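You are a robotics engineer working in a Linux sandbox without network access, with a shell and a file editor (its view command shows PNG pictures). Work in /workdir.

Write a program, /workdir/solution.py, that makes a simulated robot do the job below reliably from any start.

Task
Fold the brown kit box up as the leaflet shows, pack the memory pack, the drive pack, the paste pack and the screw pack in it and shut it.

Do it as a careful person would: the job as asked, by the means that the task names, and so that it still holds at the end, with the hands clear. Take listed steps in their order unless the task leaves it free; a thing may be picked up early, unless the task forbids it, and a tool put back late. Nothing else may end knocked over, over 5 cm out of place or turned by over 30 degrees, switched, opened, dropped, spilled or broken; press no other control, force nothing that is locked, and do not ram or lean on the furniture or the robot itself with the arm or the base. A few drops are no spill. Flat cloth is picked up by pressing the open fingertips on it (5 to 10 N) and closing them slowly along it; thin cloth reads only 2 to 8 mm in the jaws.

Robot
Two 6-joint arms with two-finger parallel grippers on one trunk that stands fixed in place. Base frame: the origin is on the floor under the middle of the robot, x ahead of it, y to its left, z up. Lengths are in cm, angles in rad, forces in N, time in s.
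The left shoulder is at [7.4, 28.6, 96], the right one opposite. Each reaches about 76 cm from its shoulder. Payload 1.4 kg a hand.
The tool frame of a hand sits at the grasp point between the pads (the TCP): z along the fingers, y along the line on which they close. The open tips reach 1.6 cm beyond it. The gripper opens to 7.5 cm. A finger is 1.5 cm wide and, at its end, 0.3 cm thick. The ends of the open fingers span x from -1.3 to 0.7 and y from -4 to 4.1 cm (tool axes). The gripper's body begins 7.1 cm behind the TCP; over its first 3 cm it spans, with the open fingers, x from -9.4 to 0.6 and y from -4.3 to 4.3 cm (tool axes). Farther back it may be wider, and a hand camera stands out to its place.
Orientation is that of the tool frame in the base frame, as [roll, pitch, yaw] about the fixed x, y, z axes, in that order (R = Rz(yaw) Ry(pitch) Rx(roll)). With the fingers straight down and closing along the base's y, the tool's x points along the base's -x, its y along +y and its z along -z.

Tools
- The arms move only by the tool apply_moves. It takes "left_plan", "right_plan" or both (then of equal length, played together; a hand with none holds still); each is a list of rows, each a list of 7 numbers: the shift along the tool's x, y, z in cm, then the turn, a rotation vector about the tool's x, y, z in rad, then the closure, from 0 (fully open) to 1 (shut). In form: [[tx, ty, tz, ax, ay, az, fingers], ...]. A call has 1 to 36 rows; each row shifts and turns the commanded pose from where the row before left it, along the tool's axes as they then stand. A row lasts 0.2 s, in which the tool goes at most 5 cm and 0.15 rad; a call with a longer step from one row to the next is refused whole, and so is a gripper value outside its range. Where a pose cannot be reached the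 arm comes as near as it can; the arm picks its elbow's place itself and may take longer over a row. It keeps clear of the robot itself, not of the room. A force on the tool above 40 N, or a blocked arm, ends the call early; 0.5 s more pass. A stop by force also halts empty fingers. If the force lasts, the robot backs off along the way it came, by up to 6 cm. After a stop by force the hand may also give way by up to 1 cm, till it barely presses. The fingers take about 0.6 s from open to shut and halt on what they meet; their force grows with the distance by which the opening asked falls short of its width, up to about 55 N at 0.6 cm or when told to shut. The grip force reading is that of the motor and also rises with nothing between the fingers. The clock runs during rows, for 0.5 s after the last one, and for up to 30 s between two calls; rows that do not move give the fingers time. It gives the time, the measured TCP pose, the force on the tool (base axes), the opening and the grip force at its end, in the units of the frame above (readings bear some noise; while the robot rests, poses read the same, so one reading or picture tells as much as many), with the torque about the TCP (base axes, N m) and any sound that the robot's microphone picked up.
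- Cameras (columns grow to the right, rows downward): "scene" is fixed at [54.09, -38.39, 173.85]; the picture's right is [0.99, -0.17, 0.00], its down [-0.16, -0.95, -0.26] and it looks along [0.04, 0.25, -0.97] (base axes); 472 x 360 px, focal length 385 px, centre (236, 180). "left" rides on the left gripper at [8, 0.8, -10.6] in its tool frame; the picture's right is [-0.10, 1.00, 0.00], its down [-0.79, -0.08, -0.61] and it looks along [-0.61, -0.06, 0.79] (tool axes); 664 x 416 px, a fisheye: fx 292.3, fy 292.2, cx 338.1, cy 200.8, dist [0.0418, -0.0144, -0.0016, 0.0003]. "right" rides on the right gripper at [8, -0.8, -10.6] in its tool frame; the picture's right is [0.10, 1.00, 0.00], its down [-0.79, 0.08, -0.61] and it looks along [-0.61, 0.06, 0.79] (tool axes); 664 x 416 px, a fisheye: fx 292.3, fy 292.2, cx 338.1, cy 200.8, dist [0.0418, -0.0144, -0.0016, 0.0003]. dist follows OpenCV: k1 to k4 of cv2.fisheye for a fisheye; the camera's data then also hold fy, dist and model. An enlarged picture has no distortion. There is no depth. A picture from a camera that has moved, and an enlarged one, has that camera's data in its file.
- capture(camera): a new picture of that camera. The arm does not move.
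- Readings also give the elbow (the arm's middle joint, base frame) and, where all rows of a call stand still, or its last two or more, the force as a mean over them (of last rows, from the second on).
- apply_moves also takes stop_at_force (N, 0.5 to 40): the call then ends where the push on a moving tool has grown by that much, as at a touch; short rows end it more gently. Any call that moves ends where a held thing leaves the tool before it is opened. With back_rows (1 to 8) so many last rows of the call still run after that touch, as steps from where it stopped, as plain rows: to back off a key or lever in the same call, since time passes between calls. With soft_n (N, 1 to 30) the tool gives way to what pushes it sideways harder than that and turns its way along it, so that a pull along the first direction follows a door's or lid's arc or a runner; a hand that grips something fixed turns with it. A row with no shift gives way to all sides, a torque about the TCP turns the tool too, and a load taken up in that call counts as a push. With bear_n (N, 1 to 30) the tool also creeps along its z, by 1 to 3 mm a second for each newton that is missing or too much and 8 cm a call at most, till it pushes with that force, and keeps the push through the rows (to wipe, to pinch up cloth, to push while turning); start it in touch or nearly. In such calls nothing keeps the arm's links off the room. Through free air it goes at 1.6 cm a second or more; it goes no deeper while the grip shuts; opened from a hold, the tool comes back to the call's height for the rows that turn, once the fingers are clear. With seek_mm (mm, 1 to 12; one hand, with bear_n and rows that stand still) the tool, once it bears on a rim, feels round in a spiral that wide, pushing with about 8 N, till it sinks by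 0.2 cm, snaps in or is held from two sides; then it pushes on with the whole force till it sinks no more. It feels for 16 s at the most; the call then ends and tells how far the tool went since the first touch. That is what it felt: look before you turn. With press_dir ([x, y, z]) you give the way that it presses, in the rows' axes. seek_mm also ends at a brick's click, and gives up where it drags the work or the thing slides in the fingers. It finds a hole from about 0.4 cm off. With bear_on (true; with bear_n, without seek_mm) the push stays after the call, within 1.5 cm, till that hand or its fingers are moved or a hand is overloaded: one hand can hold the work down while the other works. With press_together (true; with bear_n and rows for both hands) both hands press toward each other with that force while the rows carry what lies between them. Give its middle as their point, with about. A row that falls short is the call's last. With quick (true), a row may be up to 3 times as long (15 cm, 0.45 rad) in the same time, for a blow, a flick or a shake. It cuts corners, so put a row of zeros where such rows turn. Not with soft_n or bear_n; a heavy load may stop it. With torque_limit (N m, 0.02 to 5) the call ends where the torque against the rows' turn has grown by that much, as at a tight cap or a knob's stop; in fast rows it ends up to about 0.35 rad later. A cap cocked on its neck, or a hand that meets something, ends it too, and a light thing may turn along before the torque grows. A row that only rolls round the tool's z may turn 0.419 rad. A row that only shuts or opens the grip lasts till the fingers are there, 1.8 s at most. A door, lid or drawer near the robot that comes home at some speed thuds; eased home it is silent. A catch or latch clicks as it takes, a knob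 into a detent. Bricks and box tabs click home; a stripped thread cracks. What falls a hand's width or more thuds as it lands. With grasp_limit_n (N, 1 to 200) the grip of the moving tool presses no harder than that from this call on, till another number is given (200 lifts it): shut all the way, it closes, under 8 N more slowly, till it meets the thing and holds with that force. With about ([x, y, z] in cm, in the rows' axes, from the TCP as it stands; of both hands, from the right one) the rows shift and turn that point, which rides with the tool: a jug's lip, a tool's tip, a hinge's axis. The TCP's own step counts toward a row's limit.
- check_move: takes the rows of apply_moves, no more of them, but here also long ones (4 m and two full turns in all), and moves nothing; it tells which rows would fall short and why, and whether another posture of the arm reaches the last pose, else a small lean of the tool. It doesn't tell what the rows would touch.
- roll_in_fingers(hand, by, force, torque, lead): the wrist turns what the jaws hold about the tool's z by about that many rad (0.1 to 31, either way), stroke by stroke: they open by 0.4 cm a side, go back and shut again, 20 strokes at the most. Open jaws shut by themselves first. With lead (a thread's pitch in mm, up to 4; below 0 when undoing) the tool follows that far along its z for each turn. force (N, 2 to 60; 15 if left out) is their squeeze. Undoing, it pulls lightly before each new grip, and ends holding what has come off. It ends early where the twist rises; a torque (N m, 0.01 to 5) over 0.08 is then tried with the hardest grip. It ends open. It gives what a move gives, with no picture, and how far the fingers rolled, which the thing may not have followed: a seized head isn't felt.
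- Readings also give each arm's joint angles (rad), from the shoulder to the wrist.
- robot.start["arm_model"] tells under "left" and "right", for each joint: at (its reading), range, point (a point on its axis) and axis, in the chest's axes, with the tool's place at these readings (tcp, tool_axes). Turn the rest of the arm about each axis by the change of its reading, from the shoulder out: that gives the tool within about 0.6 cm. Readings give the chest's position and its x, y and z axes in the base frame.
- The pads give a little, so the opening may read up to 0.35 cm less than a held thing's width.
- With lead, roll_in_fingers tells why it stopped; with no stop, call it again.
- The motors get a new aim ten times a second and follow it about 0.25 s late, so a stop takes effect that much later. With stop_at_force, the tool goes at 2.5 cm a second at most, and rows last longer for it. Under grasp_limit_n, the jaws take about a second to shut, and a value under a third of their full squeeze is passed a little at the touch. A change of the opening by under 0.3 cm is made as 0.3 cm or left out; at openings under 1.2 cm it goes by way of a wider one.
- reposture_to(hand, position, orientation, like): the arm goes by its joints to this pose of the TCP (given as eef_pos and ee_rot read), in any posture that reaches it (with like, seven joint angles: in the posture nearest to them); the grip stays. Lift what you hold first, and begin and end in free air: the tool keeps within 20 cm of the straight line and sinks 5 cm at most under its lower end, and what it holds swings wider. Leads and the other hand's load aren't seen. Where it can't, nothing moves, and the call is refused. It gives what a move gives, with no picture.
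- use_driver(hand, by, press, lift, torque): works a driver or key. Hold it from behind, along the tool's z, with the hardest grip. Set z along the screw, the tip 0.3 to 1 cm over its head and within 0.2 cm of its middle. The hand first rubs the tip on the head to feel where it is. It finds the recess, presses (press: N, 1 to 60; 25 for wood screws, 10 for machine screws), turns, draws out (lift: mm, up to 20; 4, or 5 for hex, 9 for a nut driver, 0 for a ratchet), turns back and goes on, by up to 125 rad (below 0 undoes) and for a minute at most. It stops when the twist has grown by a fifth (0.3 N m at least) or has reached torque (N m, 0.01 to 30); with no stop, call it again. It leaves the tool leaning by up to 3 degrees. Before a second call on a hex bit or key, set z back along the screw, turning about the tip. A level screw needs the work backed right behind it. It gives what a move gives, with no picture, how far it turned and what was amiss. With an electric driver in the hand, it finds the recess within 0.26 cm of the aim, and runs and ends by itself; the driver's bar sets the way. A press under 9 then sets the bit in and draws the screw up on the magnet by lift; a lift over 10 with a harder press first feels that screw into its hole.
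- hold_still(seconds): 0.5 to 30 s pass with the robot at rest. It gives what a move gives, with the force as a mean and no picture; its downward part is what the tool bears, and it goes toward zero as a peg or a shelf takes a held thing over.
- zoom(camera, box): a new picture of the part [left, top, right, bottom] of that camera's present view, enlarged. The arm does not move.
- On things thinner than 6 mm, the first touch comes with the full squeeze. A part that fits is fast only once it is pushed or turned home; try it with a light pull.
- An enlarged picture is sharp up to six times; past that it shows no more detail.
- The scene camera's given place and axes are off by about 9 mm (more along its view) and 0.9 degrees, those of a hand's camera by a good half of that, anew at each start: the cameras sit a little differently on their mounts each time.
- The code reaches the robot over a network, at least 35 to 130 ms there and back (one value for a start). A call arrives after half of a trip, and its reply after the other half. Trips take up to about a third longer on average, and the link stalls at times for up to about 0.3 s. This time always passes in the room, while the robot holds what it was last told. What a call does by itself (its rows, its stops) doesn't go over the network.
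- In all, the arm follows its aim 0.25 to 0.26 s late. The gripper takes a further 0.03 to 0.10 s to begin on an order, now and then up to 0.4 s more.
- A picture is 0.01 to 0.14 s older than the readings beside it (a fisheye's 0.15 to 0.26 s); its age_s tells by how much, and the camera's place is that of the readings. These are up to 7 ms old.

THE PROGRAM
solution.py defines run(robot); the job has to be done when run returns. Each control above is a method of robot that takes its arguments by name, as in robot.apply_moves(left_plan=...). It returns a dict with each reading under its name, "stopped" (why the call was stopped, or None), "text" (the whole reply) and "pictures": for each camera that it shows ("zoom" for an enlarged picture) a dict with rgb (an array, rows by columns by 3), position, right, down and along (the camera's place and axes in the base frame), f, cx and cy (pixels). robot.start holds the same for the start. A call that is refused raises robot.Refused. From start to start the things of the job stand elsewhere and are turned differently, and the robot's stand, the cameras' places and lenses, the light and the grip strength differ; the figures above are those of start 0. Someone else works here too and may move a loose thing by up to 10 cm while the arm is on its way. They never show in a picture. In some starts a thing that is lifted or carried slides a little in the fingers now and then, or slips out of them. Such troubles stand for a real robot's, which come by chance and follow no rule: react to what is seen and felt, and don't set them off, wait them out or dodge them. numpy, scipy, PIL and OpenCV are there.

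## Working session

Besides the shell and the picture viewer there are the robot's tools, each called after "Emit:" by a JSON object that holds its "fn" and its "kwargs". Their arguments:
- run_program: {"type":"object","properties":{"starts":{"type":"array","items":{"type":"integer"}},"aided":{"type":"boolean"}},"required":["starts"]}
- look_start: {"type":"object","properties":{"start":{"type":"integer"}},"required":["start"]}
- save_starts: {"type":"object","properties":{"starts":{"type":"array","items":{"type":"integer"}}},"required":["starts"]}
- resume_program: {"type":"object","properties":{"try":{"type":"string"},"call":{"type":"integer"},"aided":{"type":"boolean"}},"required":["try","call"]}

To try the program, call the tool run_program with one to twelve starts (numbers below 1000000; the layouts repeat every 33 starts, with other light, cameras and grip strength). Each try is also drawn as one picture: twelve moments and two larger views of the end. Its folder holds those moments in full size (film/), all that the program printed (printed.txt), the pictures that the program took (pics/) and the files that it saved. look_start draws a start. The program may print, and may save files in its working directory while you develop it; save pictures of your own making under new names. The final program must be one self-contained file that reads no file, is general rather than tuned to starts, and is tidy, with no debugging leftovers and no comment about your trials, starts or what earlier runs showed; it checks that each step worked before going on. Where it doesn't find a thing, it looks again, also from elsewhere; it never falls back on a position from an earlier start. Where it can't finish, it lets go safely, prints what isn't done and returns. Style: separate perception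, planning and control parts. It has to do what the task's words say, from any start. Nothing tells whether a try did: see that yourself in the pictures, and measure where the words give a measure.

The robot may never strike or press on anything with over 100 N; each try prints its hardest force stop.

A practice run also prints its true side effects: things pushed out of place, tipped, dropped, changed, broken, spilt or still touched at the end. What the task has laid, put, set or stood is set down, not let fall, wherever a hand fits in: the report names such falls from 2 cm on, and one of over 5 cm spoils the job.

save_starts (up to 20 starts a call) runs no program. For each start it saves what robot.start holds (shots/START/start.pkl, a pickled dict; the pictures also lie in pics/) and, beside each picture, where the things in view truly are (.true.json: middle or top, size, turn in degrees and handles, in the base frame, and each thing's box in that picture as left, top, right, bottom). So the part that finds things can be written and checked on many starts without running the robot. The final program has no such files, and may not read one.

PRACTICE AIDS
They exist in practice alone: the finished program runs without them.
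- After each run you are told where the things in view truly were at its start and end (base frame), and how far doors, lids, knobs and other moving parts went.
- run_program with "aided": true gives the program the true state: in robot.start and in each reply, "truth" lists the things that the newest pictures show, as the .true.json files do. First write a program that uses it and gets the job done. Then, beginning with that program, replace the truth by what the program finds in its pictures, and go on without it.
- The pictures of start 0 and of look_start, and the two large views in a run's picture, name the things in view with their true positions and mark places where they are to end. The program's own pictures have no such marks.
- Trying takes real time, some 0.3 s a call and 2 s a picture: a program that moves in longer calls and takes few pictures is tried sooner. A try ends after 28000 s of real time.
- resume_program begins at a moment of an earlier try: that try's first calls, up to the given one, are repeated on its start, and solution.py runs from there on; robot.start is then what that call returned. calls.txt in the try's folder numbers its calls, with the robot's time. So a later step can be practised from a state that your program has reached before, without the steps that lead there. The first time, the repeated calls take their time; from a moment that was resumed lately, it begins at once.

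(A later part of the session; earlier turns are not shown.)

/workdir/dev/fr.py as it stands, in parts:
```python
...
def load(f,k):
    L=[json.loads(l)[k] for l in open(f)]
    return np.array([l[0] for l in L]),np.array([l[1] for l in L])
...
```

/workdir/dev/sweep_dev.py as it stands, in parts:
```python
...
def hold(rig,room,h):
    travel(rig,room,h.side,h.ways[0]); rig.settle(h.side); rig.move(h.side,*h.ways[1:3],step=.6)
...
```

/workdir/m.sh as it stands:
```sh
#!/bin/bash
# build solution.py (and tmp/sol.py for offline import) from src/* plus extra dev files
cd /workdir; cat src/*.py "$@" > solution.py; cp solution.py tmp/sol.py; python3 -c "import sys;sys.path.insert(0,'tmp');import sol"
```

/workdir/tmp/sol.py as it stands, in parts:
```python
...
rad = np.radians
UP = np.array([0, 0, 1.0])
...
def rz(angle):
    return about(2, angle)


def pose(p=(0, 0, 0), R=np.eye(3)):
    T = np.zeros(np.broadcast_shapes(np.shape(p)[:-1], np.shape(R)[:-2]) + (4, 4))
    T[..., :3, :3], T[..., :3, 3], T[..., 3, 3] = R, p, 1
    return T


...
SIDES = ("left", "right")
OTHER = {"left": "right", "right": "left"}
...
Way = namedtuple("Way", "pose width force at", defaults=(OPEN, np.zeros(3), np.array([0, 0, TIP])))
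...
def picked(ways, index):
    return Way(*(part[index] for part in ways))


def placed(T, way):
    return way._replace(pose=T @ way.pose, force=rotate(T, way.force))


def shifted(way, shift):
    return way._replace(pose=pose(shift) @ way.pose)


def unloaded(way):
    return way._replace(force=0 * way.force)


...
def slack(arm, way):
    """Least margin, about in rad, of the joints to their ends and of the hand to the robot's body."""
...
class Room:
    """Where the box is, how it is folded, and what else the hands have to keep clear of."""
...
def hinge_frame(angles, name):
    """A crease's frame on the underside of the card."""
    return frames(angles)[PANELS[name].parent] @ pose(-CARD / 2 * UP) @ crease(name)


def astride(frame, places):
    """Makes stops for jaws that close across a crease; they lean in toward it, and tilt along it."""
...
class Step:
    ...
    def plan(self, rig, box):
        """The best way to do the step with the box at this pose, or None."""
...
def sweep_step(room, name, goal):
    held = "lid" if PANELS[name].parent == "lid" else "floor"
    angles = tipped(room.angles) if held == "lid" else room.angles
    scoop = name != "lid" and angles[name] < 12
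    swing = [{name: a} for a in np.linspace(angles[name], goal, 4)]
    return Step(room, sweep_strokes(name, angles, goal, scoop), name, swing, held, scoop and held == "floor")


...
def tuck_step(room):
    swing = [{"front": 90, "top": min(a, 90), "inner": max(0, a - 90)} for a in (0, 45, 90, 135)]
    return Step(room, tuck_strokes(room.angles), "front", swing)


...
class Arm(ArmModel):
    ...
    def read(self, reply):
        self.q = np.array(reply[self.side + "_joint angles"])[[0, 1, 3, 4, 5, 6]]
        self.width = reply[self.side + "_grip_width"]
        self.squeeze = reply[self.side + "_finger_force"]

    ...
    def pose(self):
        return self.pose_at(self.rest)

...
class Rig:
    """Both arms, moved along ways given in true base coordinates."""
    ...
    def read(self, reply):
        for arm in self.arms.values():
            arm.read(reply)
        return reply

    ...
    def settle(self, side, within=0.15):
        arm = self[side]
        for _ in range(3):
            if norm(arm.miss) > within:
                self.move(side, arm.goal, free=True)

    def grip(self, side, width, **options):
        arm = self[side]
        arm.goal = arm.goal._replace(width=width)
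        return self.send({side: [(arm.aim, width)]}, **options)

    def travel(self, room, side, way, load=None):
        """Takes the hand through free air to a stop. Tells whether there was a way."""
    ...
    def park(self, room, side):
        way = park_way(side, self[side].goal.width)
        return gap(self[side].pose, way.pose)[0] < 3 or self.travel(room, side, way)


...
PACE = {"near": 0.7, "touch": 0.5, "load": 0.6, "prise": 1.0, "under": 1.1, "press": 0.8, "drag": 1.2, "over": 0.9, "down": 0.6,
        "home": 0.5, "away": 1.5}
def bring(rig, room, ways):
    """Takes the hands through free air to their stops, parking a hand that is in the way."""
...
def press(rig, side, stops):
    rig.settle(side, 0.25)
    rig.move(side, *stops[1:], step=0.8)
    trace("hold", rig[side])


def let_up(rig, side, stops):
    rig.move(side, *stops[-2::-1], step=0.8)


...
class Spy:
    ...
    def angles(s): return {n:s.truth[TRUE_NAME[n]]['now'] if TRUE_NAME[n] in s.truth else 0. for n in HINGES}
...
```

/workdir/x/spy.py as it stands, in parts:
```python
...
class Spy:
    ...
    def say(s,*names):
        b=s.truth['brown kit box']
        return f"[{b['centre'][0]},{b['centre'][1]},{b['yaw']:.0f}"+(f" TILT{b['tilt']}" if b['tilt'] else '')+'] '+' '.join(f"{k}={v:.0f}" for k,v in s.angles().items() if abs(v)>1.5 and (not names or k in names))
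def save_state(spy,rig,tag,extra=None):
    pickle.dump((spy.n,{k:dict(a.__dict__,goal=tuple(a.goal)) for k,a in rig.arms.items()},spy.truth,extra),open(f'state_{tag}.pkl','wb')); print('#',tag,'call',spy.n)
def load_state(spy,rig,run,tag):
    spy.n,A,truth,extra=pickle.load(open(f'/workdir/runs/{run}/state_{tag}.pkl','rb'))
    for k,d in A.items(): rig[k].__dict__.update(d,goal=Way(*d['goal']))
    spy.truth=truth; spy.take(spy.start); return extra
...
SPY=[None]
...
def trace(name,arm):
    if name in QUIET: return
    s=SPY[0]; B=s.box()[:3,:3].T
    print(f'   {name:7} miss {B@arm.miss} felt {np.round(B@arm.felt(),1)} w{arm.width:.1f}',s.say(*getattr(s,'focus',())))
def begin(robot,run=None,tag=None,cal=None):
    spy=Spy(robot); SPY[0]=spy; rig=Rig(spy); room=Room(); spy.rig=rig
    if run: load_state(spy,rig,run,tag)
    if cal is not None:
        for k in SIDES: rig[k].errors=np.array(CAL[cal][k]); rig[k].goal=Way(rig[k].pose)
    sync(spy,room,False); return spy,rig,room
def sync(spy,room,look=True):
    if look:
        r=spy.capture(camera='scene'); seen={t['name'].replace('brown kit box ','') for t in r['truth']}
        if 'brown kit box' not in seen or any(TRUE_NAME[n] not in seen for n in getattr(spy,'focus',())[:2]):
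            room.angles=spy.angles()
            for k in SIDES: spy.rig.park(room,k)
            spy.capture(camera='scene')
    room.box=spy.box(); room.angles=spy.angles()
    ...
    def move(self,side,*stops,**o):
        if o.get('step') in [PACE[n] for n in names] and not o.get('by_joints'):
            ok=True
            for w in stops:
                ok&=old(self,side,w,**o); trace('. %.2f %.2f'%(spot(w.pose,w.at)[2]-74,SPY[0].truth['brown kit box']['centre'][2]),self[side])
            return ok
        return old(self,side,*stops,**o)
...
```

View /workdir/tmp/leaf.png

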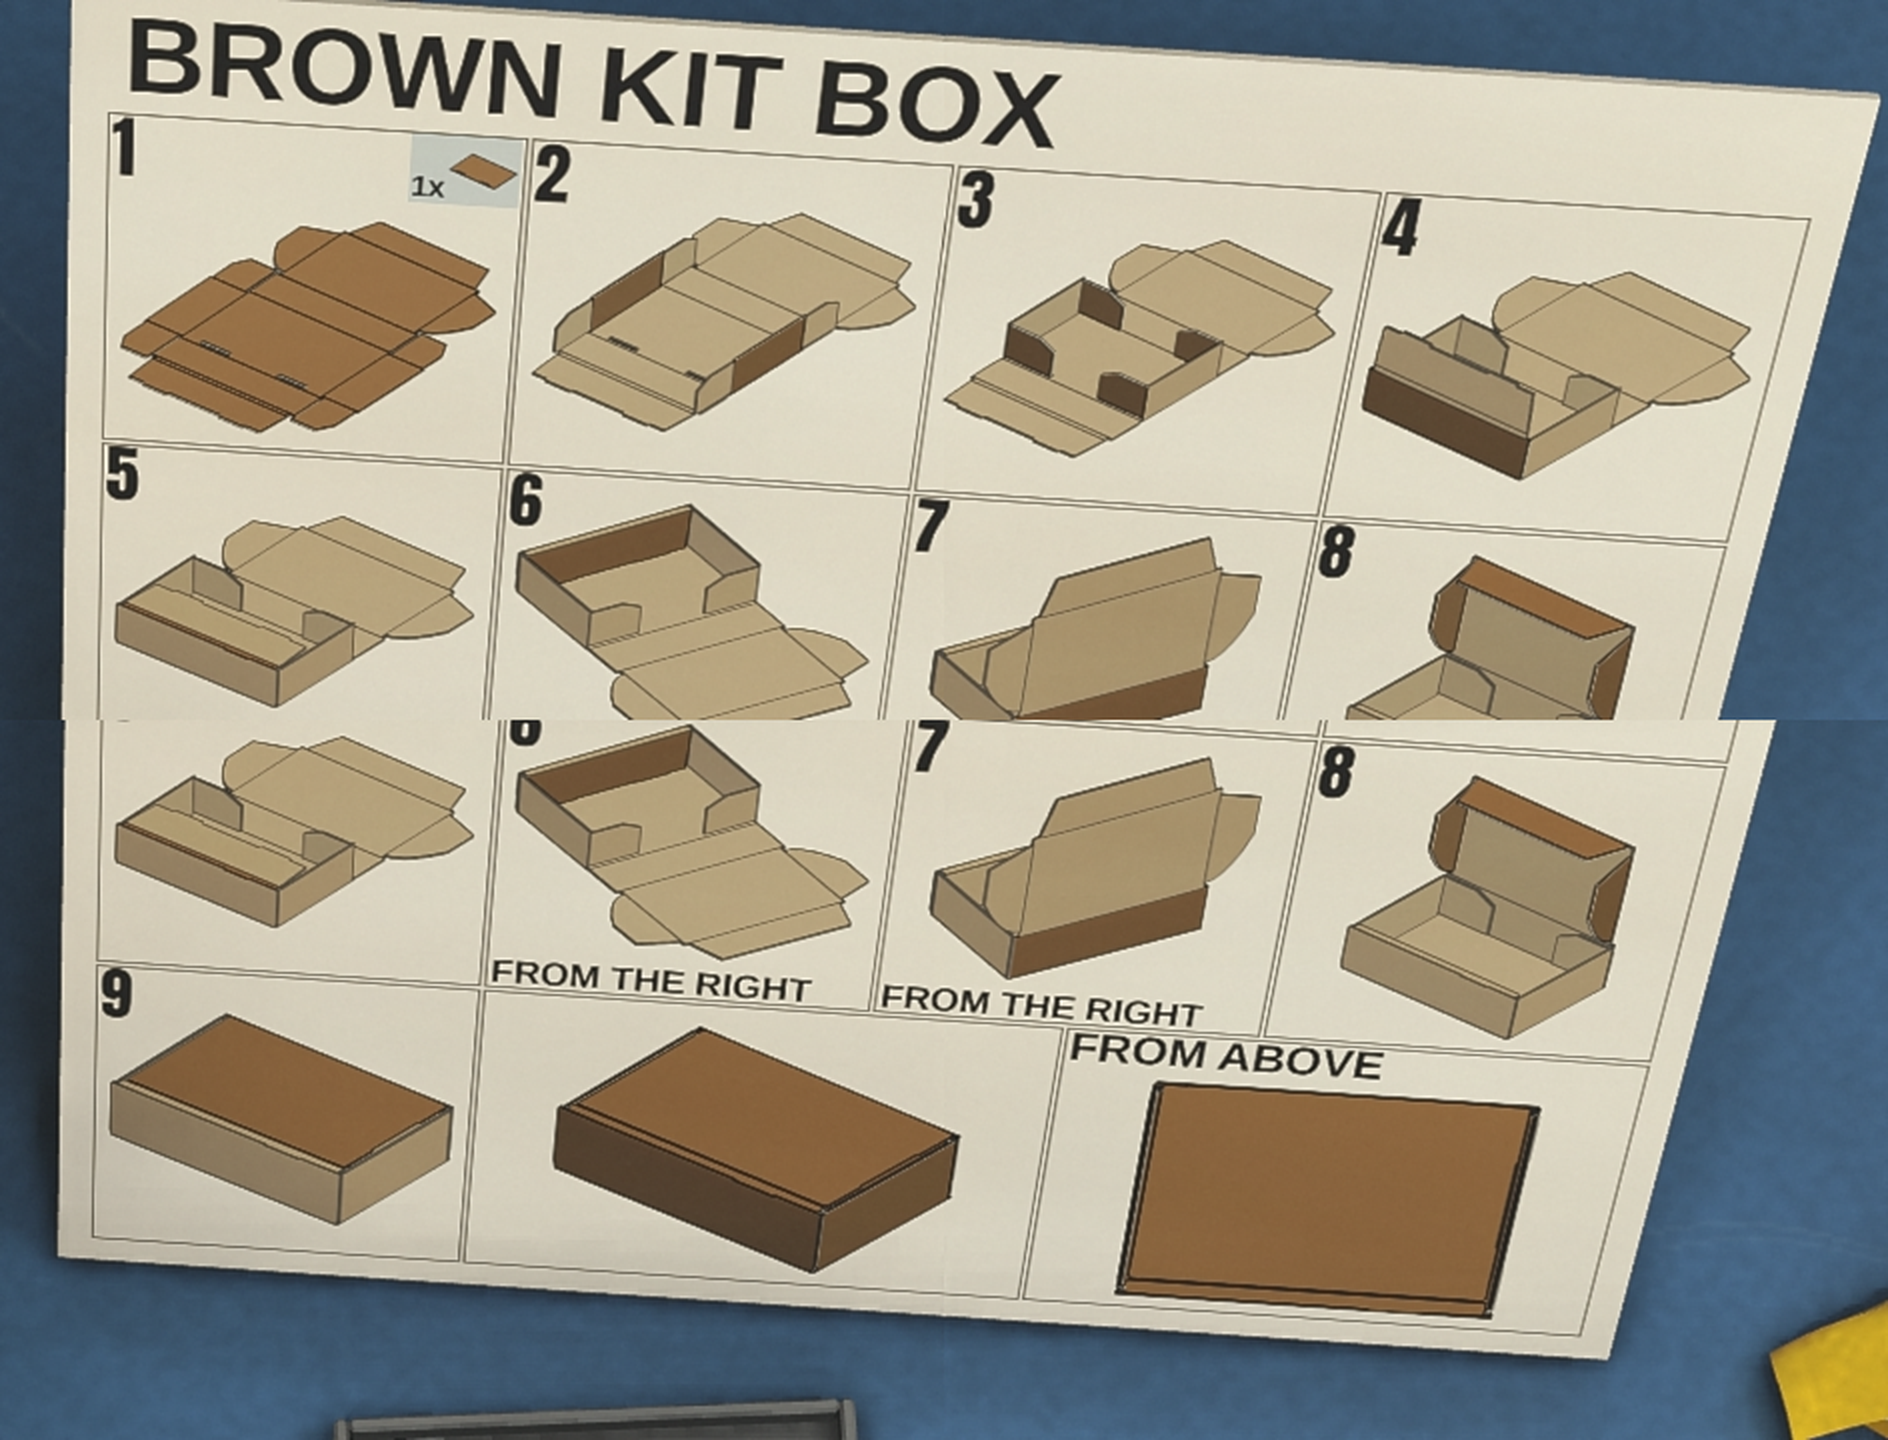

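```bash
cd /workdir; cat runs/048_start9/printed.txt; cat runs/048_start9/calls.txt | tail -30; ls runs/048_start9 runs/048_start9/pics
```

```text
tuck right cost 1.2 z [-0.    0.26 -0.97] ('hold', array([0. , 3.5]), np.float64(-8.0))
   over    miss [ 0.07 -0.61 -0.37] felt [-0.3  0.6 -3.5] w4.3 [40.1,7.3,-28] front=91 top=79 inner=12 sideL=88 sideR=88
   . 4.10 74.10 miss [ 0.06 -0.81 -0.4 ] felt [-0.3  0.9 -5.2] w4.3 [40.1,7.3,-28] front=90 top=97 inner=13 sideL=90 sideR=90
   . 2.90 74.10 miss [ 0.05 -0.3   0.02] felt [-0.3  0.4 -5.7] w4.0 [40.1,7.2,-28] front=91 top=98 inner=23 sideL=90 sideR=90
   . 1.70 74.10 miss [ 0.03 -0.24  0.06] felt [-0.2  0.4 -6. ] w3.3 [40.1,7.2,-28] front=90 top=98 inner=43 sideL=90 sideR=90
   . 0.28 74.20 miss [ 0.07 -0.34 -0.26] felt [-0.1 -0.  -6.7] w2.7 [40.1,7.3,-28] front=90 top=96 inner=62 sideL=90 sideR=90
   . 0.28 74.10 miss [ 0.09 -0.21 -0.28] felt [-0.2 -0.3 -6. ] w1.8 [40.1,7.2,-28] front=89 top=78 inner=91 sideL=90 sideR=89
   . 0.28 74.10 miss [ 0.13 -0.26 -0.31] felt [-0.2 -0.1 -5.8] w0.8 [40.1,7.2,-28] front=90 top=70 inner=110 sideL=90 sideR=89
   . 0.28 74.10 miss [ 0.13 -0.26 -0.31] felt [-0.2 -0.1 -5.8] w0.8 [40.1,7.2,-28] front=90 top=70 inner=110 sideL=90 sideR=89
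   . 0.28 74.10 miss [ 0.13 -0.26 -0.31] felt [-0.2 -0.1 -5.8] w0.8 [40.1,7.2,-28] front=90 top=70 inner=110 sideL=90 sideR=89
   . 0.28 74.10 miss [ 0.13 -0.26 -0.31] felt [-0.2 -0.1 -5.8] w0.8 [40.1,7.2,-28] front=90 top=70 inner=110 sideL=90 sideR=89
 -> True [40.1,7.2,-28] front=51 top=52 inner=63 sideL=86 sideR=87
# tuck call 240
214 498.8 s apply_moves
215 500.7 s apply_moves
216 504.5 s apply_moves
217 513.1 s hold_still
218 515.5 s apply_moves
219 517.5 s apply_moves
220 517.5 s capture
221 521.0 s apply_moves
222 523.0 s apply_moves
223 525.2 s apply_moves
224 526.0 s apply_moves
225 526.8 s apply_moves
226 527.6 s apply_moves
227 529.3 s apply_moves
228 533.9 s apply_moves
229 534.9 s apply_moves
230 535.9 s apply_moves
231 536.9 s apply_moves
232 538.2 s apply_moves
233 539.6 s apply_moves
234 540.9 s apply_moves
235 541.7 s apply_moves
236 542.5 s apply_moves
237 543.2 s apply_moves
238 545.6 s apply_moves
239 547.8 s apply_moves
240 547.9 s capture
241 550.7 s apply_moves
242 554.1 s apply_moves
243 554.2 s zoom
runs/048_start9:
calls.txt
film
film.png
pics
printed.txt
solution.py
state_tuck.pkl

runs/048_start9/pics:
270_scene.json
270_scene.png
291_scene.json
291_scene.png
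294_zoom.json
294_zoom.png
```

```bash
cd /workdir; cat > x/t1.py <<'EOF'
def run(robot):
    spy,rig,room=begin(robot,'046_start9','front'); spy.focus=('front','top','inner','sideL','sideR')
    p=tuck_step(room).plan(rig,room.box); side=p.side; helper=OTHER[side]; arm=rig[side]
    bring(rig,room,{helper:p.hold[0],side:p.parts['near'][0]}); press(rig,helper,p.hold); rig.settle(side)
    for n in ('near','over','down'): rig.move(side,*p.parts[n],step=PACE[n])
    rig.move(side,p.parts['home'][0],step=0.5); trace('h0',arm)
    save_state(spy,rig,'down',(tuple(map(tuple,p.hold)),{k:[tuple(w) for w in v] for k,v in p.parts.items()}))
    home=p.parts['home'][-1]
    for w in (1.45,1.15,0.85):
        rig.move(side,home._replace(width=w),step=0.5); trace('w%.2f'%w,arm); print(arm.squeeze)
        rig.read(spy.hold_still(seconds=1.5)); trace('  wait',arm); print(arm.squeeze)
    for w in (0.55,0.9,1.2,2.0):
        rig.grip(side,w); trace('w%.2f'%w,arm); print(arm.squeeze)
        rig.read(spy.hold_still(seconds=1.5)); trace('  wait',arm); print(arm.squeeze)
EOF
./m.sh x/spy.py x/t1.py
```

```text
(no output)
```

Emit:
{"fn": "resume_program", "kwargs": {"try": "046_start9", "call": 220, "aided": true}}

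```text
start 9: the program ran to its end; ended at 560 s after 24 calls; force stops 0; side effects: kit box is still touched; picture: runs/049_start9/film.png
truly, at the start (base frame, cm): brown kit box middle [45.8, 12.2, 74.1], turned -29.0 degrees; memory pack middle [63.8, -6.5, 75.2], turned -46.0 degrees; brown kit box inside top [45.9, 12.3, 74.3], turned -29.0 degrees; drive pack middle [68.8, -1.6, 75.2], turned -46.0 degrees; paste pack middle [58.7, -11.3, 75.3], turned -46.0 degrees; screw pack middle [53.8, -15.9, 75.3], turned -46.0 degrees; brown kit box left front ear middle [31.5, 10.2, 74.1], turned to -0.0 degrees (shut 90.0, open 0.0); brown kit box left side middle [35.8, 17.8, 74.1], turned to 0.0 degrees (shut 90.0, open 0.0); brown kit box front wall middle [41.7, 4.7, 74.1], turned to -0.0 degrees (shut 90.0, open 0.0); brown kit box wall top middle [40.3, 2.3, 74.1], turned to -0.0 degrees (shut 90.0, open 0.0); brown kit box inner wall middle [39.0, -0.1, 74.1], turned to -0.0 degrees (shut 90.0, open 0.0); brown kit box left back ear middle [39.9, 25.2, 74.1], turned to 0.0 degrees (shut 90.0, open 0.0); brown kit box back wall middle [50.0, 19.7, 74.1], turned to -0.0 degrees (shut 90.0, open 0.0); brown kit box right front ear middle [51.7, -1.1, 74.1], turned to -0.0 degrees (shut 90.0, open 0.0); brown kit box left lid wing middle [45.0, 32.0, 74.1], turned to 0.0 degrees (shut 90.0, open 0.0); brown kit box right side middle [55.9, 6.5, 74.1], turned to 0.0 degrees (shut 90.0, open 0.0)
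truly, at the end (base frame, cm): brown kit box middle [40.2, 7.1, 74.1], turned -28.0 degrees; memory pack middle [63.8, -6.5, 75.2], turned -46.0 degrees; brown kit box inside top [40.3, 7.3, 74.3], turned -28.0 degrees; drive pack middle [68.8, -1.6, 75.2], turned -46.0 degrees; paste pack middle [58.7, -11.3, 75.3], turned -46.0 degrees; screw pack middle [53.8, -15.9, 75.3], turned -46.0 degrees; brown kit box front wall middle [37.3, 1.7, 76.6], turned to 89.5 degrees (shut 90.0, open 0.0); brown kit box inner wall middle [37.6, 2.3, 76.7], turned to 98.9 degrees (shut 90.0, open 0.0); brown kit box wall top middle [37.4, 2.0, 79.0], turned to 80.1 degrees (shut 90.0, open 0.0); brown kit box left front ear middle [31.9, 4.9, 76.6], turned to 89.6 degrees (shut 90.0, open 0.0); brown kit box back wall middle [44.2, 14.7, 74.1], turned to -0.0 degrees (shut 90.0, open 0.0); brown kit box left back ear middle [37.2, 15.2, 76.6], turned to 91.5 degrees (shut 90.0, open 0.0); brown kit box right back ear middle [48.6, 9.2, 76.6], turned to 90.6 degrees (shut 90.0, open 0.0); brown kit box right front ear middle [43.0, -1.0, 76.6], turned to 89.6 degrees (shut 90.0, open 0.0); brown kit box left side middle [32.1, 11.4, 76.6], turned to 89.8 degrees (shut 90.0, open 0.0); brown kit box right side middle [48.3, 2.8, 76.6], turned to 88.9 degrees (shut 90.0, open 0.0)
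truly, parts that move: brown kit box left front ear turns from 90 (shut) to 0 (open) degrees: -0 at the start, -0 to 96.9 on the way, 89.6 at the end; brown kit box left side turns from 90 (shut) to 0 (open) degrees: 0 at the start, 0 to 90 on the way, 89.8 at the end; brown kit box front wall turns from 90 (shut) to 0 (open) degrees: -0 at the start, -0 to 90.7 on the way, 89.5 at the end; brown kit box wall top turns from 90 (shut) to 0 (open) degrees: -0 at the start, -0 to 97.5 on the way, 80.1 at the end; brown kit box inner wall turns from 90 (shut) to 0 (open) degrees: -0 at the start, -0 to 106.9 on the way, 98.9 at the end; brown kit box left back ear turns from 90 (shut) to 0 (open) degrees: 0 at the start, 0 to 91.7 on the way, 91.5 at the end; brown kit box back wall turns from 90 (shut) to 0 (open) degrees: -0 at the start, -0.1 to -0 on the way, -0 at the end; brown kit box right front ear turns from 90 (shut) to 0 (open) degrees: -0 at the start, -0 to 96.8 on the way, 89.6 at the end
   h0      miss [ 0.01 -0.16 -0.26] felt [-0.  -0.4 -5.9] w1.8 [40.1,7.3,-28] front=89 top=78 inner=91 sideL=90 sideR=89
# down call 229
  !! 538.3 ['stopped in row 1 (right hand): the held thing left the tool; the commanded pose is now the measured one']
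   w1.45   miss [-0.08  0.24 -0.04] felt [-0.8  0.2 -2. ] w1.5 [40.1,7.3,-28] front=90 top=70 inner=106 sideL=90 sideR=89
0.2
     wait  miss [-0.04  0.23 -0.04] felt [-0.9  0.2 -2.1] w1.5 [40.1,7.3,-28] front=90 top=70 inner=106 sideL=90 sideR=89
0.0
   w1.15   miss [ 0.12 -0.   -0.19] felt [-0.1 -0.  -6.3] w0.9 [40.2,7.4,-28] front=90 top=73 inner=107 sideL=90 sideR=89
3.0
     wait  miss [ 0.21  0.   -0.25] felt [-0.3 -0.1 -6. ] w1.1 [40.2,7.4,-28] front=90 top=75 inner=104 sideL=90 sideR=89
0.6
   w0.85   miss [ 0.28 -0.08 -0.25] felt [-0.4  0.1 -6.3] w0.9 [40.2,7.3,-28] front=90 top=78 inner=103 sideL=90 sideR=89
24.8
     wait  miss [ 0.28 -0.08 -0.25] felt [-0.4  0.1 -6.3] w0.9 [40.2,7.3,-28] front=90 top=78 inner=103 sideL=90 sideR=89
24.3
   w0.55   miss [ 0.28 -0.08 -0.25] felt [-0.4  0.1 -6.3] w0.9 [40.2,7.3,-28] front=90 top=78 inner=103 sideL=90 sideR=89
37.3
     wait  miss [ 0.28 -0.08 -0.25] felt [-0.4  0.1 -6.3] w0.9 [40.2,7.3,-28] front=90 top=78 inner=103 sideL=90 sideR=89
37.3
   w0.90   miss [ 0.3  -0.14 -0.25] felt [-0.4  0.1 -6.3] w0.9 [40.2,7.3,-28] front=90 top=79 inner=102 sideL=90 sideR=89
25.9
  !! 553.6 ['heard: click, click']
     wait  miss [ 0.26 -0.27 -0.25] felt [-0.4  0.3 -6.4] w1.1 [40.2,7.2,-28] front=90 top=80 inner=100 sideL=90 sideR=89
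3.5
   w1.20   miss [ 0.28 -0.36 -0.29] felt [-0.4  0.4 -6.4] w1.3 [40.2,7.1,-28] front=90 top=80 inner=99 sideL=90 sideR=89
0.1
     wait  miss [ 0.28 -0.36 -0.29] felt [-0.4  0.4 -6.4] w1.3 [40.2,7.1,-28] front=90 top=80 inner=99 sideL=90 sideR=89
0.0
   w2.00   miss [ 0.24 -0.65 -0.28] felt [-0.5  0.7 -6.6] w2.0 [40.2,7.1,-28] front=90 top=80 inner=99 sideL=90 sideR=89
0.1
     wait  miss [ 0.24 -0.65 -0.28] felt [-0.5  0.7 -6.6] w2.0 [40.2,7.1,-28] front=90 top=80 inner=99 sideL=90 sideR=89
0.0
```

View /workdir/runs/049_start9/film.png

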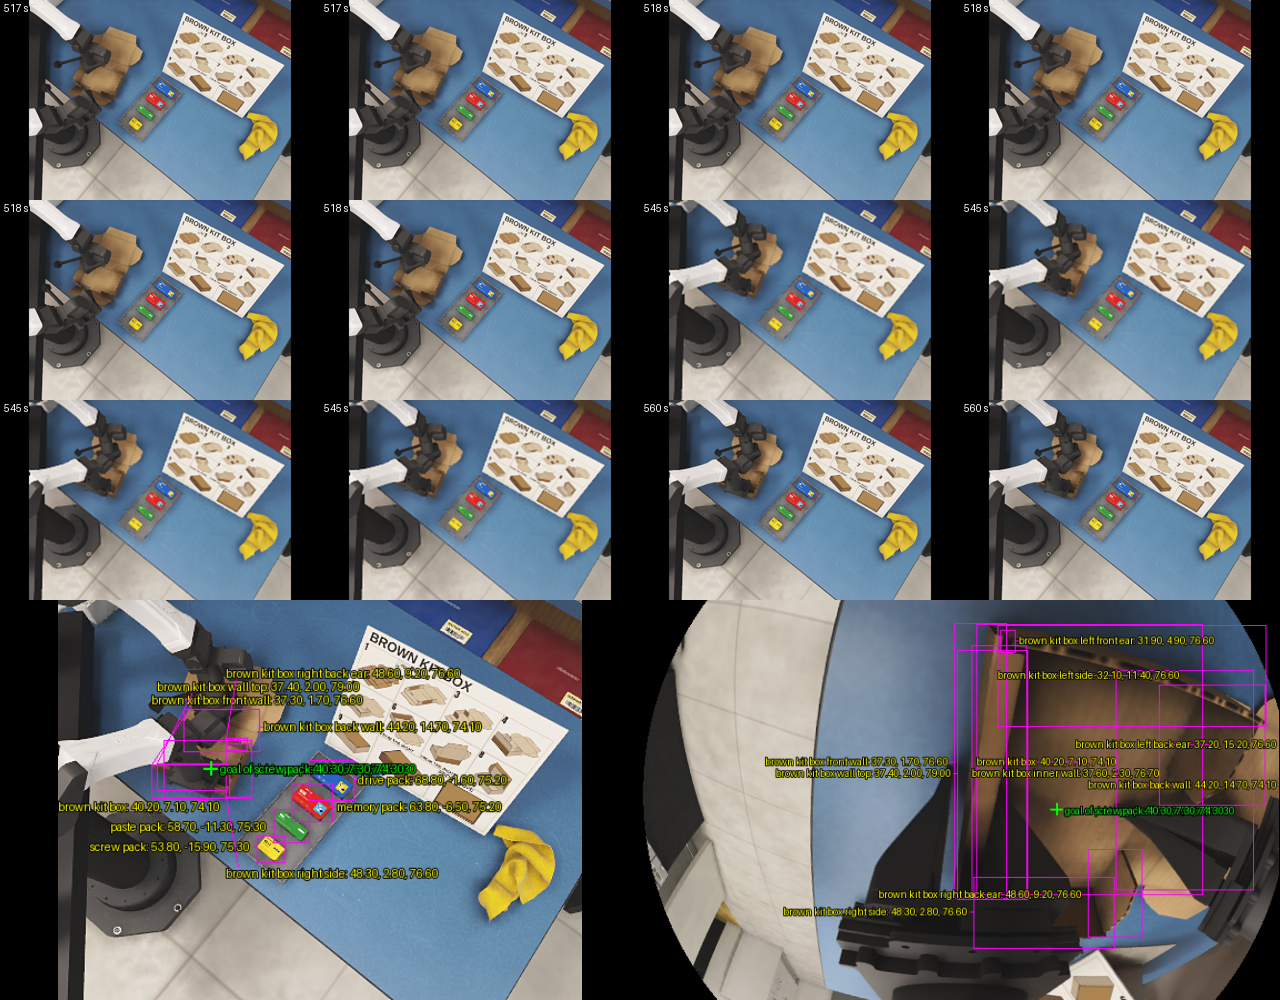

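```bash
cd /workdir; cat > x/t1.py <<'EOF'
def run(robot):
    spy=Spy(robot); SPY[0]=spy; rig=Rig(spy); room=Room(); spy.rig=rig
    hold,parts=load_state(spy,rig,'049_start9','down'); sync(spy,room,False)
    spy.focus=('front','top','inner','sideL','sideR')
    hold=[Way(*w) for w in hold]; parts={k:[Way(*w) for w in v] for k,v in parts.items()}
    side='right'; arm=rig[side]; home=parts['home'][-1]
    def T(l): trace(l+' %.0fN'%arm.squeeze,arm)
    for k in range(2):
        high=shifted(unloaded(home),0.55*UP)
        rig.move(side,high._replace(width=arm.goal.width),step=0.5); T('high')
        rig.grip(side,0.0); T('shut')
        rig.move(side,home._replace(force=-16*UP,width=0.0),step=0.5); T('push')
        rig.grip(side,1.15); T('ease')
        rig.read(spy.hold_still(seconds=1.5)); T('  wait')
    rig.move(side,*parts['away'],step=1.5); T('away')
    let_up(rig,'left',hold); sync(spy,room)
    for k in SIDES: rig.park(room,k)
    sync(spy,room); print(spy.say())
    save_state(spy,rig,'tuck')
EOF
./m.sh x/spy.py x/t1.py
```

```text
(no output)
```

Emit:
{"fn": "resume_program", "kwargs": {"try": "049_start9", "call": 229, "aided": true}}

```text
start 9: the program ran to its end; ended at 562 s after 18 calls; force stops 1, the hardest at 48 N; side effects: none; picture: runs/050_start9/film.png
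truly, at the start (base frame, cm): brown kit box middle [45.8, 12.2, 74.1], turned -29.0 degrees; memory pack middle [63.8, -6.5, 75.2], turned -46.0 degrees; brown kit box inside top [45.9, 12.3, 74.3], turned -29.0 degrees; drive pack middle [68.8, -1.6, 75.2], turned -46.0 degrees; paste pack middle [58.7, -11.3, 75.3], turned -46.0 degrees; screw pack middle [53.8, -15.9, 75.3], turned -46.0 degrees; brown kit box left front ear middle [31.5, 10.2, 74.1], turned to -0.0 degrees (shut 90.0, open 0.0); brown kit box left side middle [35.8, 17.8, 74.1], turned to 0.0 degrees (shut 90.0, open 0.0); brown kit box front wall middle [41.7, 4.7, 74.1], turned to -0.0 degrees (shut 90.0, open 0.0); brown kit box wall top middle [40.3, 2.3, 74.1], turned to -0.0 degrees (shut 90.0, open 0.0); brown kit box inner wall middle [39.0, -0.1, 74.1], turned to -0.0 degrees (shut 90.0, open 0.0); brown kit box left back ear middle [39.9, 25.2, 74.1], turned to 0.0 degrees (shut 90.0, open 0.0); brown kit box back wall middle [50.0, 19.7, 74.1], turned to -0.0 degrees (shut 90.0, open 0.0); brown kit box right front ear middle [51.7, -1.1, 74.1], turned to -0.0 degrees (shut 90.0, open 0.0); brown kit box left lid wing middle [45.0, 32.0, 74.1], turned to 0.0 degrees (shut 90.0, open 0.0); brown kit box right side middle [55.9, 6.5, 74.1], turned to 0.0 degrees (shut 90.0, open 0.0)
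truly, at the end (base frame, cm): brown kit box middle [40.1, 7.2, 74.2], turned -28.0 degrees; memory pack middle [63.8, -6.5, 75.2], turned -46.0 degrees; brown kit box inside top [40.2, 7.4, 74.3], turned -28.0 degrees; drive pack middle [68.8, -1.6, 75.2], turned -46.0 degrees; paste pack middle [58.7, -11.3, 75.3], turned -46.0 degrees; screw pack middle [53.8, -15.9, 75.3], turned -46.0 degrees; brown kit box left lid wing middle [38.8, 26.9, 75.7], turned to 0.1 degrees (shut 90.0, open 0.0); brown kit box lid flap middle [51.4, 28.1, 77.7], turned to 1.1 degrees (shut 90.0, open 0.0); brown kit box left back ear middle [37.1, 15.3, 76.6], turned to 91.7 degrees (shut 90.0, open 0.0); brown kit box lid middle [47.9, 21.7, 75.7], turned to 15.4 degrees (shut 90.0, open 0.0); brown kit box left side middle [32.0, 11.6, 76.6], turned to 89.4 degrees (shut 90.0, open 0.0); brown kit box back wall middle [44.2, 14.8, 74.2], turned to -0.0 degrees (shut 90.0, open 0.0); brown kit box left front ear middle [31.8, 5.0, 76.6], turned to 89.6 degrees (shut 90.0, open 0.0); brown kit box right back ear middle [48.6, 9.2, 76.6], turned to 90.8 degrees (shut 90.0, open 0.0); brown kit box right lid wing middle [57.2, 16.9, 75.7], turned to 0.0 degrees (shut 90.0, open 0.0); brown kit box wall top middle [37.3, 2.1, 79.0], turned to 76.6 degrees (shut 90.0, open 0.0)
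truly, parts that move: brown kit box left front ear turns from 90 (shut) to 0 (open) degrees: -0 at the start, -0 to 96.9 on the way, 89.6 at the end; brown kit box left side turns from 90 (shut) to 0 (open) degrees: 0 at the start, 0 to 90 on the way, 89.4 at the end; brown kit box front wall turns from 90 (shut) to 0 (open) degrees: -0 at the start, -0 to 90.7 on the way, 89.6 at the end; brown kit box wall top turns from 90 (shut) to 0 (open) degrees: -0 at the start, -0 to 97.5 on the way, 76.6 at the end; brown kit box inner wall turns from 90 (shut) to 0 (open) degrees: -0 at the start, -0 to 109.1 on the way, 102.3 at the end; brown kit box left back ear turns from 90 (shut) to 0 (open) degrees: 0 at the start, 0 to 91.7 on the way, 91.7 at the end; brown kit box back wall turns from 90 (shut) to 0 (open) degrees: -0 at the start, -0 to 0.1 on the way, -0 at the end; brown kit box right front ear turns from 90 (shut) to 0 (open) degrees: -0 at the start, -0 to 96.8 on the way, 89.6 at the end
   high 8N miss [-0.06  0.17 -0.63] felt [ 0.4 -0.9  2.5] w1.8 [40.1,7.3,-28] front=89 top=77 inner=92 sideL=90 sideR=89
   shut 53N miss [-0.03 -0.19 -0.56] felt [ 0.2 -0.4  1.9] w0.8 [40.1,7.2,-28] front=90 top=71 inner=109 sideL=90 sideR=89
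   push 53N miss [ 0.08 -0.23 -0.38] felt [ -0.1  -0.2 -14.7] w0.8 [40.1,7.2,-28] front=90 top=71 inner=109 sideL=90 sideR=89
   ease 0N miss [ 0.01 -0.28 -0.43] felt [  0.   -0.3 -14.9] w1.1 [40.1,7.2,-28] front=90 top=74 inner=105 sideL=90 sideR=89
     wait 0N miss [ 0.05 -0.29 -0.43] felt [ -0.   -0.2 -15. ] w1.1 [40.1,7.2,-28] front=90 top=74 inner=105 sideL=90 sideR=89
   high 0N miss [-0.04 -0.18 -0.37] felt [ 0.3 -0.2  0.7] w1.1 [40.1,7.2,-28] front=90 top=75 inner=104 sideL=90 sideR=89
   shut 53N miss [-0.01 -0.12 -0.25] felt [ 0.2 -0.2  0.4] w0.8 [40.1,7.2,-28] front=90 top=76 inner=104 sideL=89 sideR=89
   push 53N miss [ 0.03 -0.23 -0.08] felt [ -0.1   0.  -16.2] w0.8 [40.1,7.2,-28] front=90 top=76 inner=104 sideL=89 sideR=89
  !! 548.5 ['stopped in row 1 (right hand): the force on the tool passed its limit at 48 N (the readings are from after the stop); the comman
   ease 0N miss [0. 0. 0.] felt [ 0.1 -0.1  3. ] w1.7 [40.1,7.2,-28] front=90 top=76 inner=102 sideL=89 sideR=89
     wait 0N miss [-0.08  0.02  0.  ] felt [ 0.2 -0.2  3.2] w1.7 [40.1,7.2,-28] front=90 top=76 inner=102 sideL=89 sideR=89
   away 0N miss [ 0.1   0.06 -0.23] felt [0.1 0.  0.2] w3.0 [40.1,7.2,-28] front=90 top=77 inner=102 sideL=89 sideR=89
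[40.1,7.2,-28] front=90 top=77 inner=102 lid=15 sideL=89 earL=90 heelL=92 sideR=89 earR=90 heelR=91
# tuck call 247
```

```bash
cd /workdir; cat > x/t1.py <<'EOF'
def run(robot):
    spy,rig,room=begin(robot,'050_start9','tuck'); spy.focus=('front','top','inner','sideL','sideR')
    cost,stop=astride(hinge_frame(room.angles,'front'),(0,))
    W=lambda z,f: placed(room.box,stop(-0.5,z,0,(0,-f),0.35,0))
    side='right'; arm=rig[side]
    i=int(np.argmin(cost+100*(slack(arm,W(5.2,15))<0.1)))
    rig.travel(room,side,picked(W(6.5,0),i)); rig.settle(side)
    for f in (0,5,10,15,20):
        rig.move(side,picked(W(5.15,f),i),step=0.5); trace('f%d'%f,arm)
    rig.move(side,picked(W(5.15,0),i),picked(W(7,0),i),step=0.5); trace('up',arm)
    for k in SIDES: rig.park(room,k)
    sync(spy,room); print(spy.say())
    save_state(spy,rig,'tuck')
EOF
./m.sh x/spy.py x/t1.py
```

```text
(no output)
```

Emit:
{"fn": "resume_program", "kwargs": {"try": "050_start9", "call": 247, "aided": true}}

```text
start 9: the program ran to its end; ended at 587 s after 12 calls; force stops 1, the hardest at 48 N; side effects: none; picture: runs/051_start9/film.png
truly, at the start (base frame, cm): brown kit box middle [45.8, 12.2, 74.1], turned -29.0 degrees; memory pack middle [63.8, -6.5, 75.2], turned -46.0 degrees; brown kit box inside top [45.9, 12.3, 74.3], turned -29.0 degrees; drive pack middle [68.8, -1.6, 75.2], turned -46.0 degrees; paste pack middle [58.7, -11.3, 75.3], turned -46.0 degrees; screw pack middle [53.8, -15.9, 75.3], turned -46.0 degrees; brown kit box left front ear middle [31.5, 10.2, 74.1], turned to -0.0 degrees (shut 90.0, open 0.0); brown kit box left side middle [35.8, 17.8, 74.1], turned to 0.0 degrees (shut 90.0, open 0.0); brown kit box front wall middle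 [41.7, 4.7, 74.1], turned to -0.0 degrees (shut 90.0, open 0.0); brown kit box wall top middle [40.3, 2.3, 74.1], turned to -0.0 degrees (shut 90.0, open 0.0); brown kit box inner wall middle [39.0, -0.1, 74.1], turned to -0.0 degrees (shut 90.0, open 0.0); brown kit box left back ear middle [39.9, 25.2, 74.1], turned to 0.0 degrees (shut 90.0, open 0.0); brown kit box back wall middle [50.0, 19.7, 74.1], turned to -0.0 degrees (shut 90.0, open 0.0); brown kit box right front ear middle [51.7, -1.1, 74.1], turned to -0.0 degrees (shut 90.0, open 0.0); brown kit box left lid wing middle [45.0, 32.0, 74.1], turned to 0.0 degrees (shut 90.0, open 0.0); brown kit box right side middle [55.9, 6.5, 74.1], turned to 0.0 degrees (shut 90.0, open 0.0)
truly, at the end (base frame, cm): brown kit box middle [40.1, 7.2, 74.2], turned -28.0 degrees; memory pack middle [63.8, -6.5, 75.2], turned -46.0 degrees; brown kit box inside top [40.2, 7.3, 74.3], turned -28.0 degrees; drive pack middle [68.8, -1.6, 75.2], turned -46.0 degrees; paste pack middle [58.7, -11.3, 75.3], turned -46.0 degrees; screw pack middle [53.8, -15.9, 75.3], turned -46.0 degrees; brown kit box left lid wing middle [38.8, 26.8, 75.7], turned to 0.1 degrees (shut 90.0, open 0.0); brown kit box lid flap middle [51.4, 28.1, 77.7], turned to 1.1 degrees (shut 90.0, open 0.0); brown kit box left back ear middle [37.1, 15.3, 76.6], turned to 91.7 degrees (shut 90.0, open 0.0); brown kit box lid middle [47.9, 21.6, 75.6], turned to 15.4 degrees (shut 90.0, open 0.0); brown kit box left side middle [32.0, 11.5, 76.6], turned to 89.4 degrees (shut 90.0, open 0.0); brown kit box back wall middle [44.2, 14.7, 74.2], turned to -0.1 degrees (shut 90.0, open 0.0); brown kit box left front ear middle [31.8, 5.0, 76.6], turned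 to 89.6 degrees (shut 90.0, open 0.0); brown kit box right back ear middle [48.6, 9.2, 76.6], turned to 90.8 degrees (shut 90.0, open 0.0); brown kit box right lid wing middle [57.2, 16.9, 75.7], turned to 0.0 degrees (shut 90.0, open 0.0); brown kit box wall top middle [37.3, 2.0, 79.0], turned to 80.5 degrees (shut 90.0, open 0.0)
truly, parts that move: brown kit box left front ear turns from 90 (shut) to 0 (open) degrees: -0 at the start, -0 to 89.6 on the way, 89.6 at the end; brown kit box left side turns from 90 (shut) to 0 (open) degrees: 0 at the start, 0 to 90 on the way, 89.4 at the end; brown kit box front wall turns from 90 (shut) to 0 (open) degrees: -0 at the start, -0 to 90 on the way, 89.5 at the end; brown kit box wall top turns from 90 (shut) to 0 (open) degrees: -0 at the start, -0 to 80.5 on the way, 80.5 at the end; brown kit box inner wall turns from 90 (shut) to 0 (open) degrees: -0 at the start, -0 to 109.1 on the way, 98.5 at the end; brown kit box left back ear turns from 90 (shut) to 0 (open) degrees: 0 at the start, 0 to 91.7 on the way, 91.7 at the end; brown kit box back wall turns from 90 (shut) to 0 (open) degrees: -0 at the start, -0.1 to 0.1 on the way, -0.1 at the end; brown kit box right front ear turns from 90 (shut) to 0 (open) degrees: -0 at the start, -0 to -0 on the way, -0 at the end
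   f0      miss [ 0.03 -0.02  0.04] felt [ 0.1  0.1 -0.1] w0.3 [40.1,7.2,-28] front=90 top=77 inner=102 sideL=89 sideR=89
   f5      miss [-0.13 -0.06 -0.21] felt [ 0.1 -0.1 -4.5] w0.3 [40.1,7.2,-28] front=90 top=78 inner=101 sideL=89 sideR=89
  !! 574.8 ['heard: click, click']
   f10     miss [-0.16 -0.13 -0.35] felt [ 0.  -0.2 -8.9] w0.3 [40.1,7.2,-28] front=90 top=80 inner=98 sideL=89 sideR=89
   f15     miss [-0.26 -0.19 -0.44] felt [  0.   -0.3 -13.9] w0.3 [40.1,7.2,-28] front=90 top=80 inner=98 sideL=89 sideR=89
   f20     miss [-0.09 -0.33 -0.54] felt [ -0.2  -0.3 -18. ] w0.3 [40.1,7.2,-28] front=90 top=80 inner=98 sideL=89 sideR=89
   up      miss [-0.07  0.07  0.01] felt [ 0.2  0.  -0.1] w0.3 [40.1,7.2,-28] front=90 top=80 inner=98 sideL=89 sideR=89
[40.1,7.2,-28] front=90 top=80 inner=98 lid=15 sideL=89 earL=90 heelL=92 sideR=89 earR=90 heelR=91
# tuck call 259
```

```bash
cd /workdir
cat > x/grid.py <<'EOF'
import sys,time,pickle; sys.path.insert(0,'/workdir/tmp')
from sol import *
from multiprocessing import Pool
class R: start=pickle.load(open('/workdir/shots/9/start.pkl','rb'))
rig=Rig(R); room=Room()
TRAY=dict(front=90,top=80,inner=98,earL=90,earR=90,sideL=90,sideR=90,heelL=90,heelR=90,lid=15)
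def one(a):
    p=STEP.plan(rig,pose([a[0],a[1],74],rz(rad(a[2]))))
    return f'{p.side[0]}{p.cost:3.1f}' if p else '  - '
def grid(label,step,xs,ys,yaws):
    global STEP; STEP=step
    P=[(x,y,a) for a in yaws for x in xs for y in ys]
    with Pool(2) as pool: out=dict(zip(P,pool.map(one,P)))
    print(label,'  y=',ys,' blocks x=',xs)
    for a in yaws: print(f'{a:5}',' | '.join(' '.join(out[x,y,a] for y in ys) for x in xs))
EOF
cat > x/g1.py <<'EOF'
from grid import *
room.angles.update(TRAY)
for n in ('wingL','wingR','flap'):
    grid(n,sweep_step(room,n,172),(26,33,40,47),(-5,3,11,19),(30,0,-20,-40,-60,-80,-100,-130))
EOF
export OPENBLAS_NUM_THREADS=1; time timeout 550 python3 x/g1.py
```

```text
wingL   y= (-5, 3, 11, 19)  blocks x= (26, 33, 40, 47)
   30   -    -    -    -  |   -    -    -    -  |   -    -    -    -  |   -    -    -    - 
    0   -    -    -    -  |   -    -    -    -  |   -    -    -    -  |   -    -    -    - 
  -20   -    -    -    -  |   -    -    -    -  | l2.4 l2.0   -    -  | l2.0 l2.6   -    - 
  -40   -  l2.6 l2.6 l2.9 | l1.8 l1.9 l2.3   -  | l1.9 l2.0   -    -  | l2.0 l2.8   -    - 
  -60 l1.8 l1.8 l1.8 l2.0 | l1.9 l1.8 l1.9 l2.7 | l1.9 l2.0 l2.7   -  | l2.4 l3.0   -    - 
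  -80 l1.8 l1.8 l1.7 l1.8 | l1.8 l1.9 l1.8 l2.1 | l2.0 l2.0 l2.0 l2.7 | l2.2 l2.5 l3.2   - 
 -100 l1.8 l1.7 l1.7 l1.8 | l1.9 l2.0 l2.0 l2.1 | l2.2 l2.3 l2.4 l2.5 | l2.8 l2.5 l2.7 l3.7
 -130 l2.2 l2.2 l2.2 l2.2 | l2.4 l2.2 l2.2 l2.1 |   -    -    -    -  |   -    -    -    - 
wingR   y= (-5, 3, 11, 19)  blocks x= (26, 33, 40, 47)
   30   -    -    -    -  | l3.0 l2.7 l2.6 l3.4 | l2.3 l2.1 l3.0   -  | l2.3 l2.5   -    - 
    0 l3.8   -    -    -  |   -    -    -    -  |   -    -    -    -  |   -    -    -    - 
  -20 r2.6   -    -    -  |   -    -    -    -  |   -    -    -    -  |   -    -    -    - 
  -40 r2.1 r2.2 r2.3   -  | r2.5   -    -    -  |   -    -    -    -  |   -    -    -    - 
  -60 r1.9 r1.9 r2.0 r2.2 | r2.1 r2.1 r2.1 r2.9 | r2.5 r2.8   -    -  |   -    -    -    - 
  -80 r1.7 r1.8 r1.9 r1.9 | r2.0 r1.9 r1.9 r2.0 | r2.3 r2.2 r2.1 r2.7 | r2.5 r2.6   -    - 
 -100 r1.8 r1.8 r1.9 r1.8 | r1.8 r1.8 r1.8 r1.8 | r2.1 r2.0 r2.0 r2.0 | r2.6 r2.3 r2.2 r2.6
 -130 r1.8 r1.9 r1.8 r2.0 | r1.9 r1.8 r1.9 r1.8 | r2.2 r1.9 r1.8 r1.8 |   -  r2.6 r2.1 r1.9
flap   y= (-5, 3, 11, 19)  blocks x= (26, 33, 40, 47)
   30   -    -    -    -  |   -    -    -    -  | l3.5 l3.2 l3.5   -  | l3.0 l2.9 l2.9 l3.9
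    0 l2.7 l2.8 l3.3   -  | l2.8 l2.8 l3.3   -  | l2.8 l2.9 l3.3   -  | l2.9 l3.0 l4.1   - 
  -20 l2.8 l2.7 l3.1   -  | l2.7 l2.8 l3.5   -  | l2.9 l3.2   -    -  | l3.4 l4.7   -    - 
  -40 l3.0 l2.9 l3.2 l4.1 | l3.3 l3.2 l3.9   -  | l3.5 l4.1   -    -  |   -    -    -    - 
  -60 l3.4 l3.3 l3.5   -  | l4.1   -    -    -  |   -    -    -    -  |   -    -    -    - 
  -80   -    -    -    -  |   -    -    -    -  |   -    -    -    -  |   -    -    -    - 
 -100   -    -    -    -  |   -    -    -    -  |   -    -    -    -  |   -    -    -    - 
 -130 r3.2 r3.1 r3.4 r3.3 | r3.5 r3.3 r3.4 r3.3 |   -  r4.1 r3.8 r4.2 |   -    -    -    - 
real	0m7.794s
user	0m11.889s
sys	0m0.282s
```

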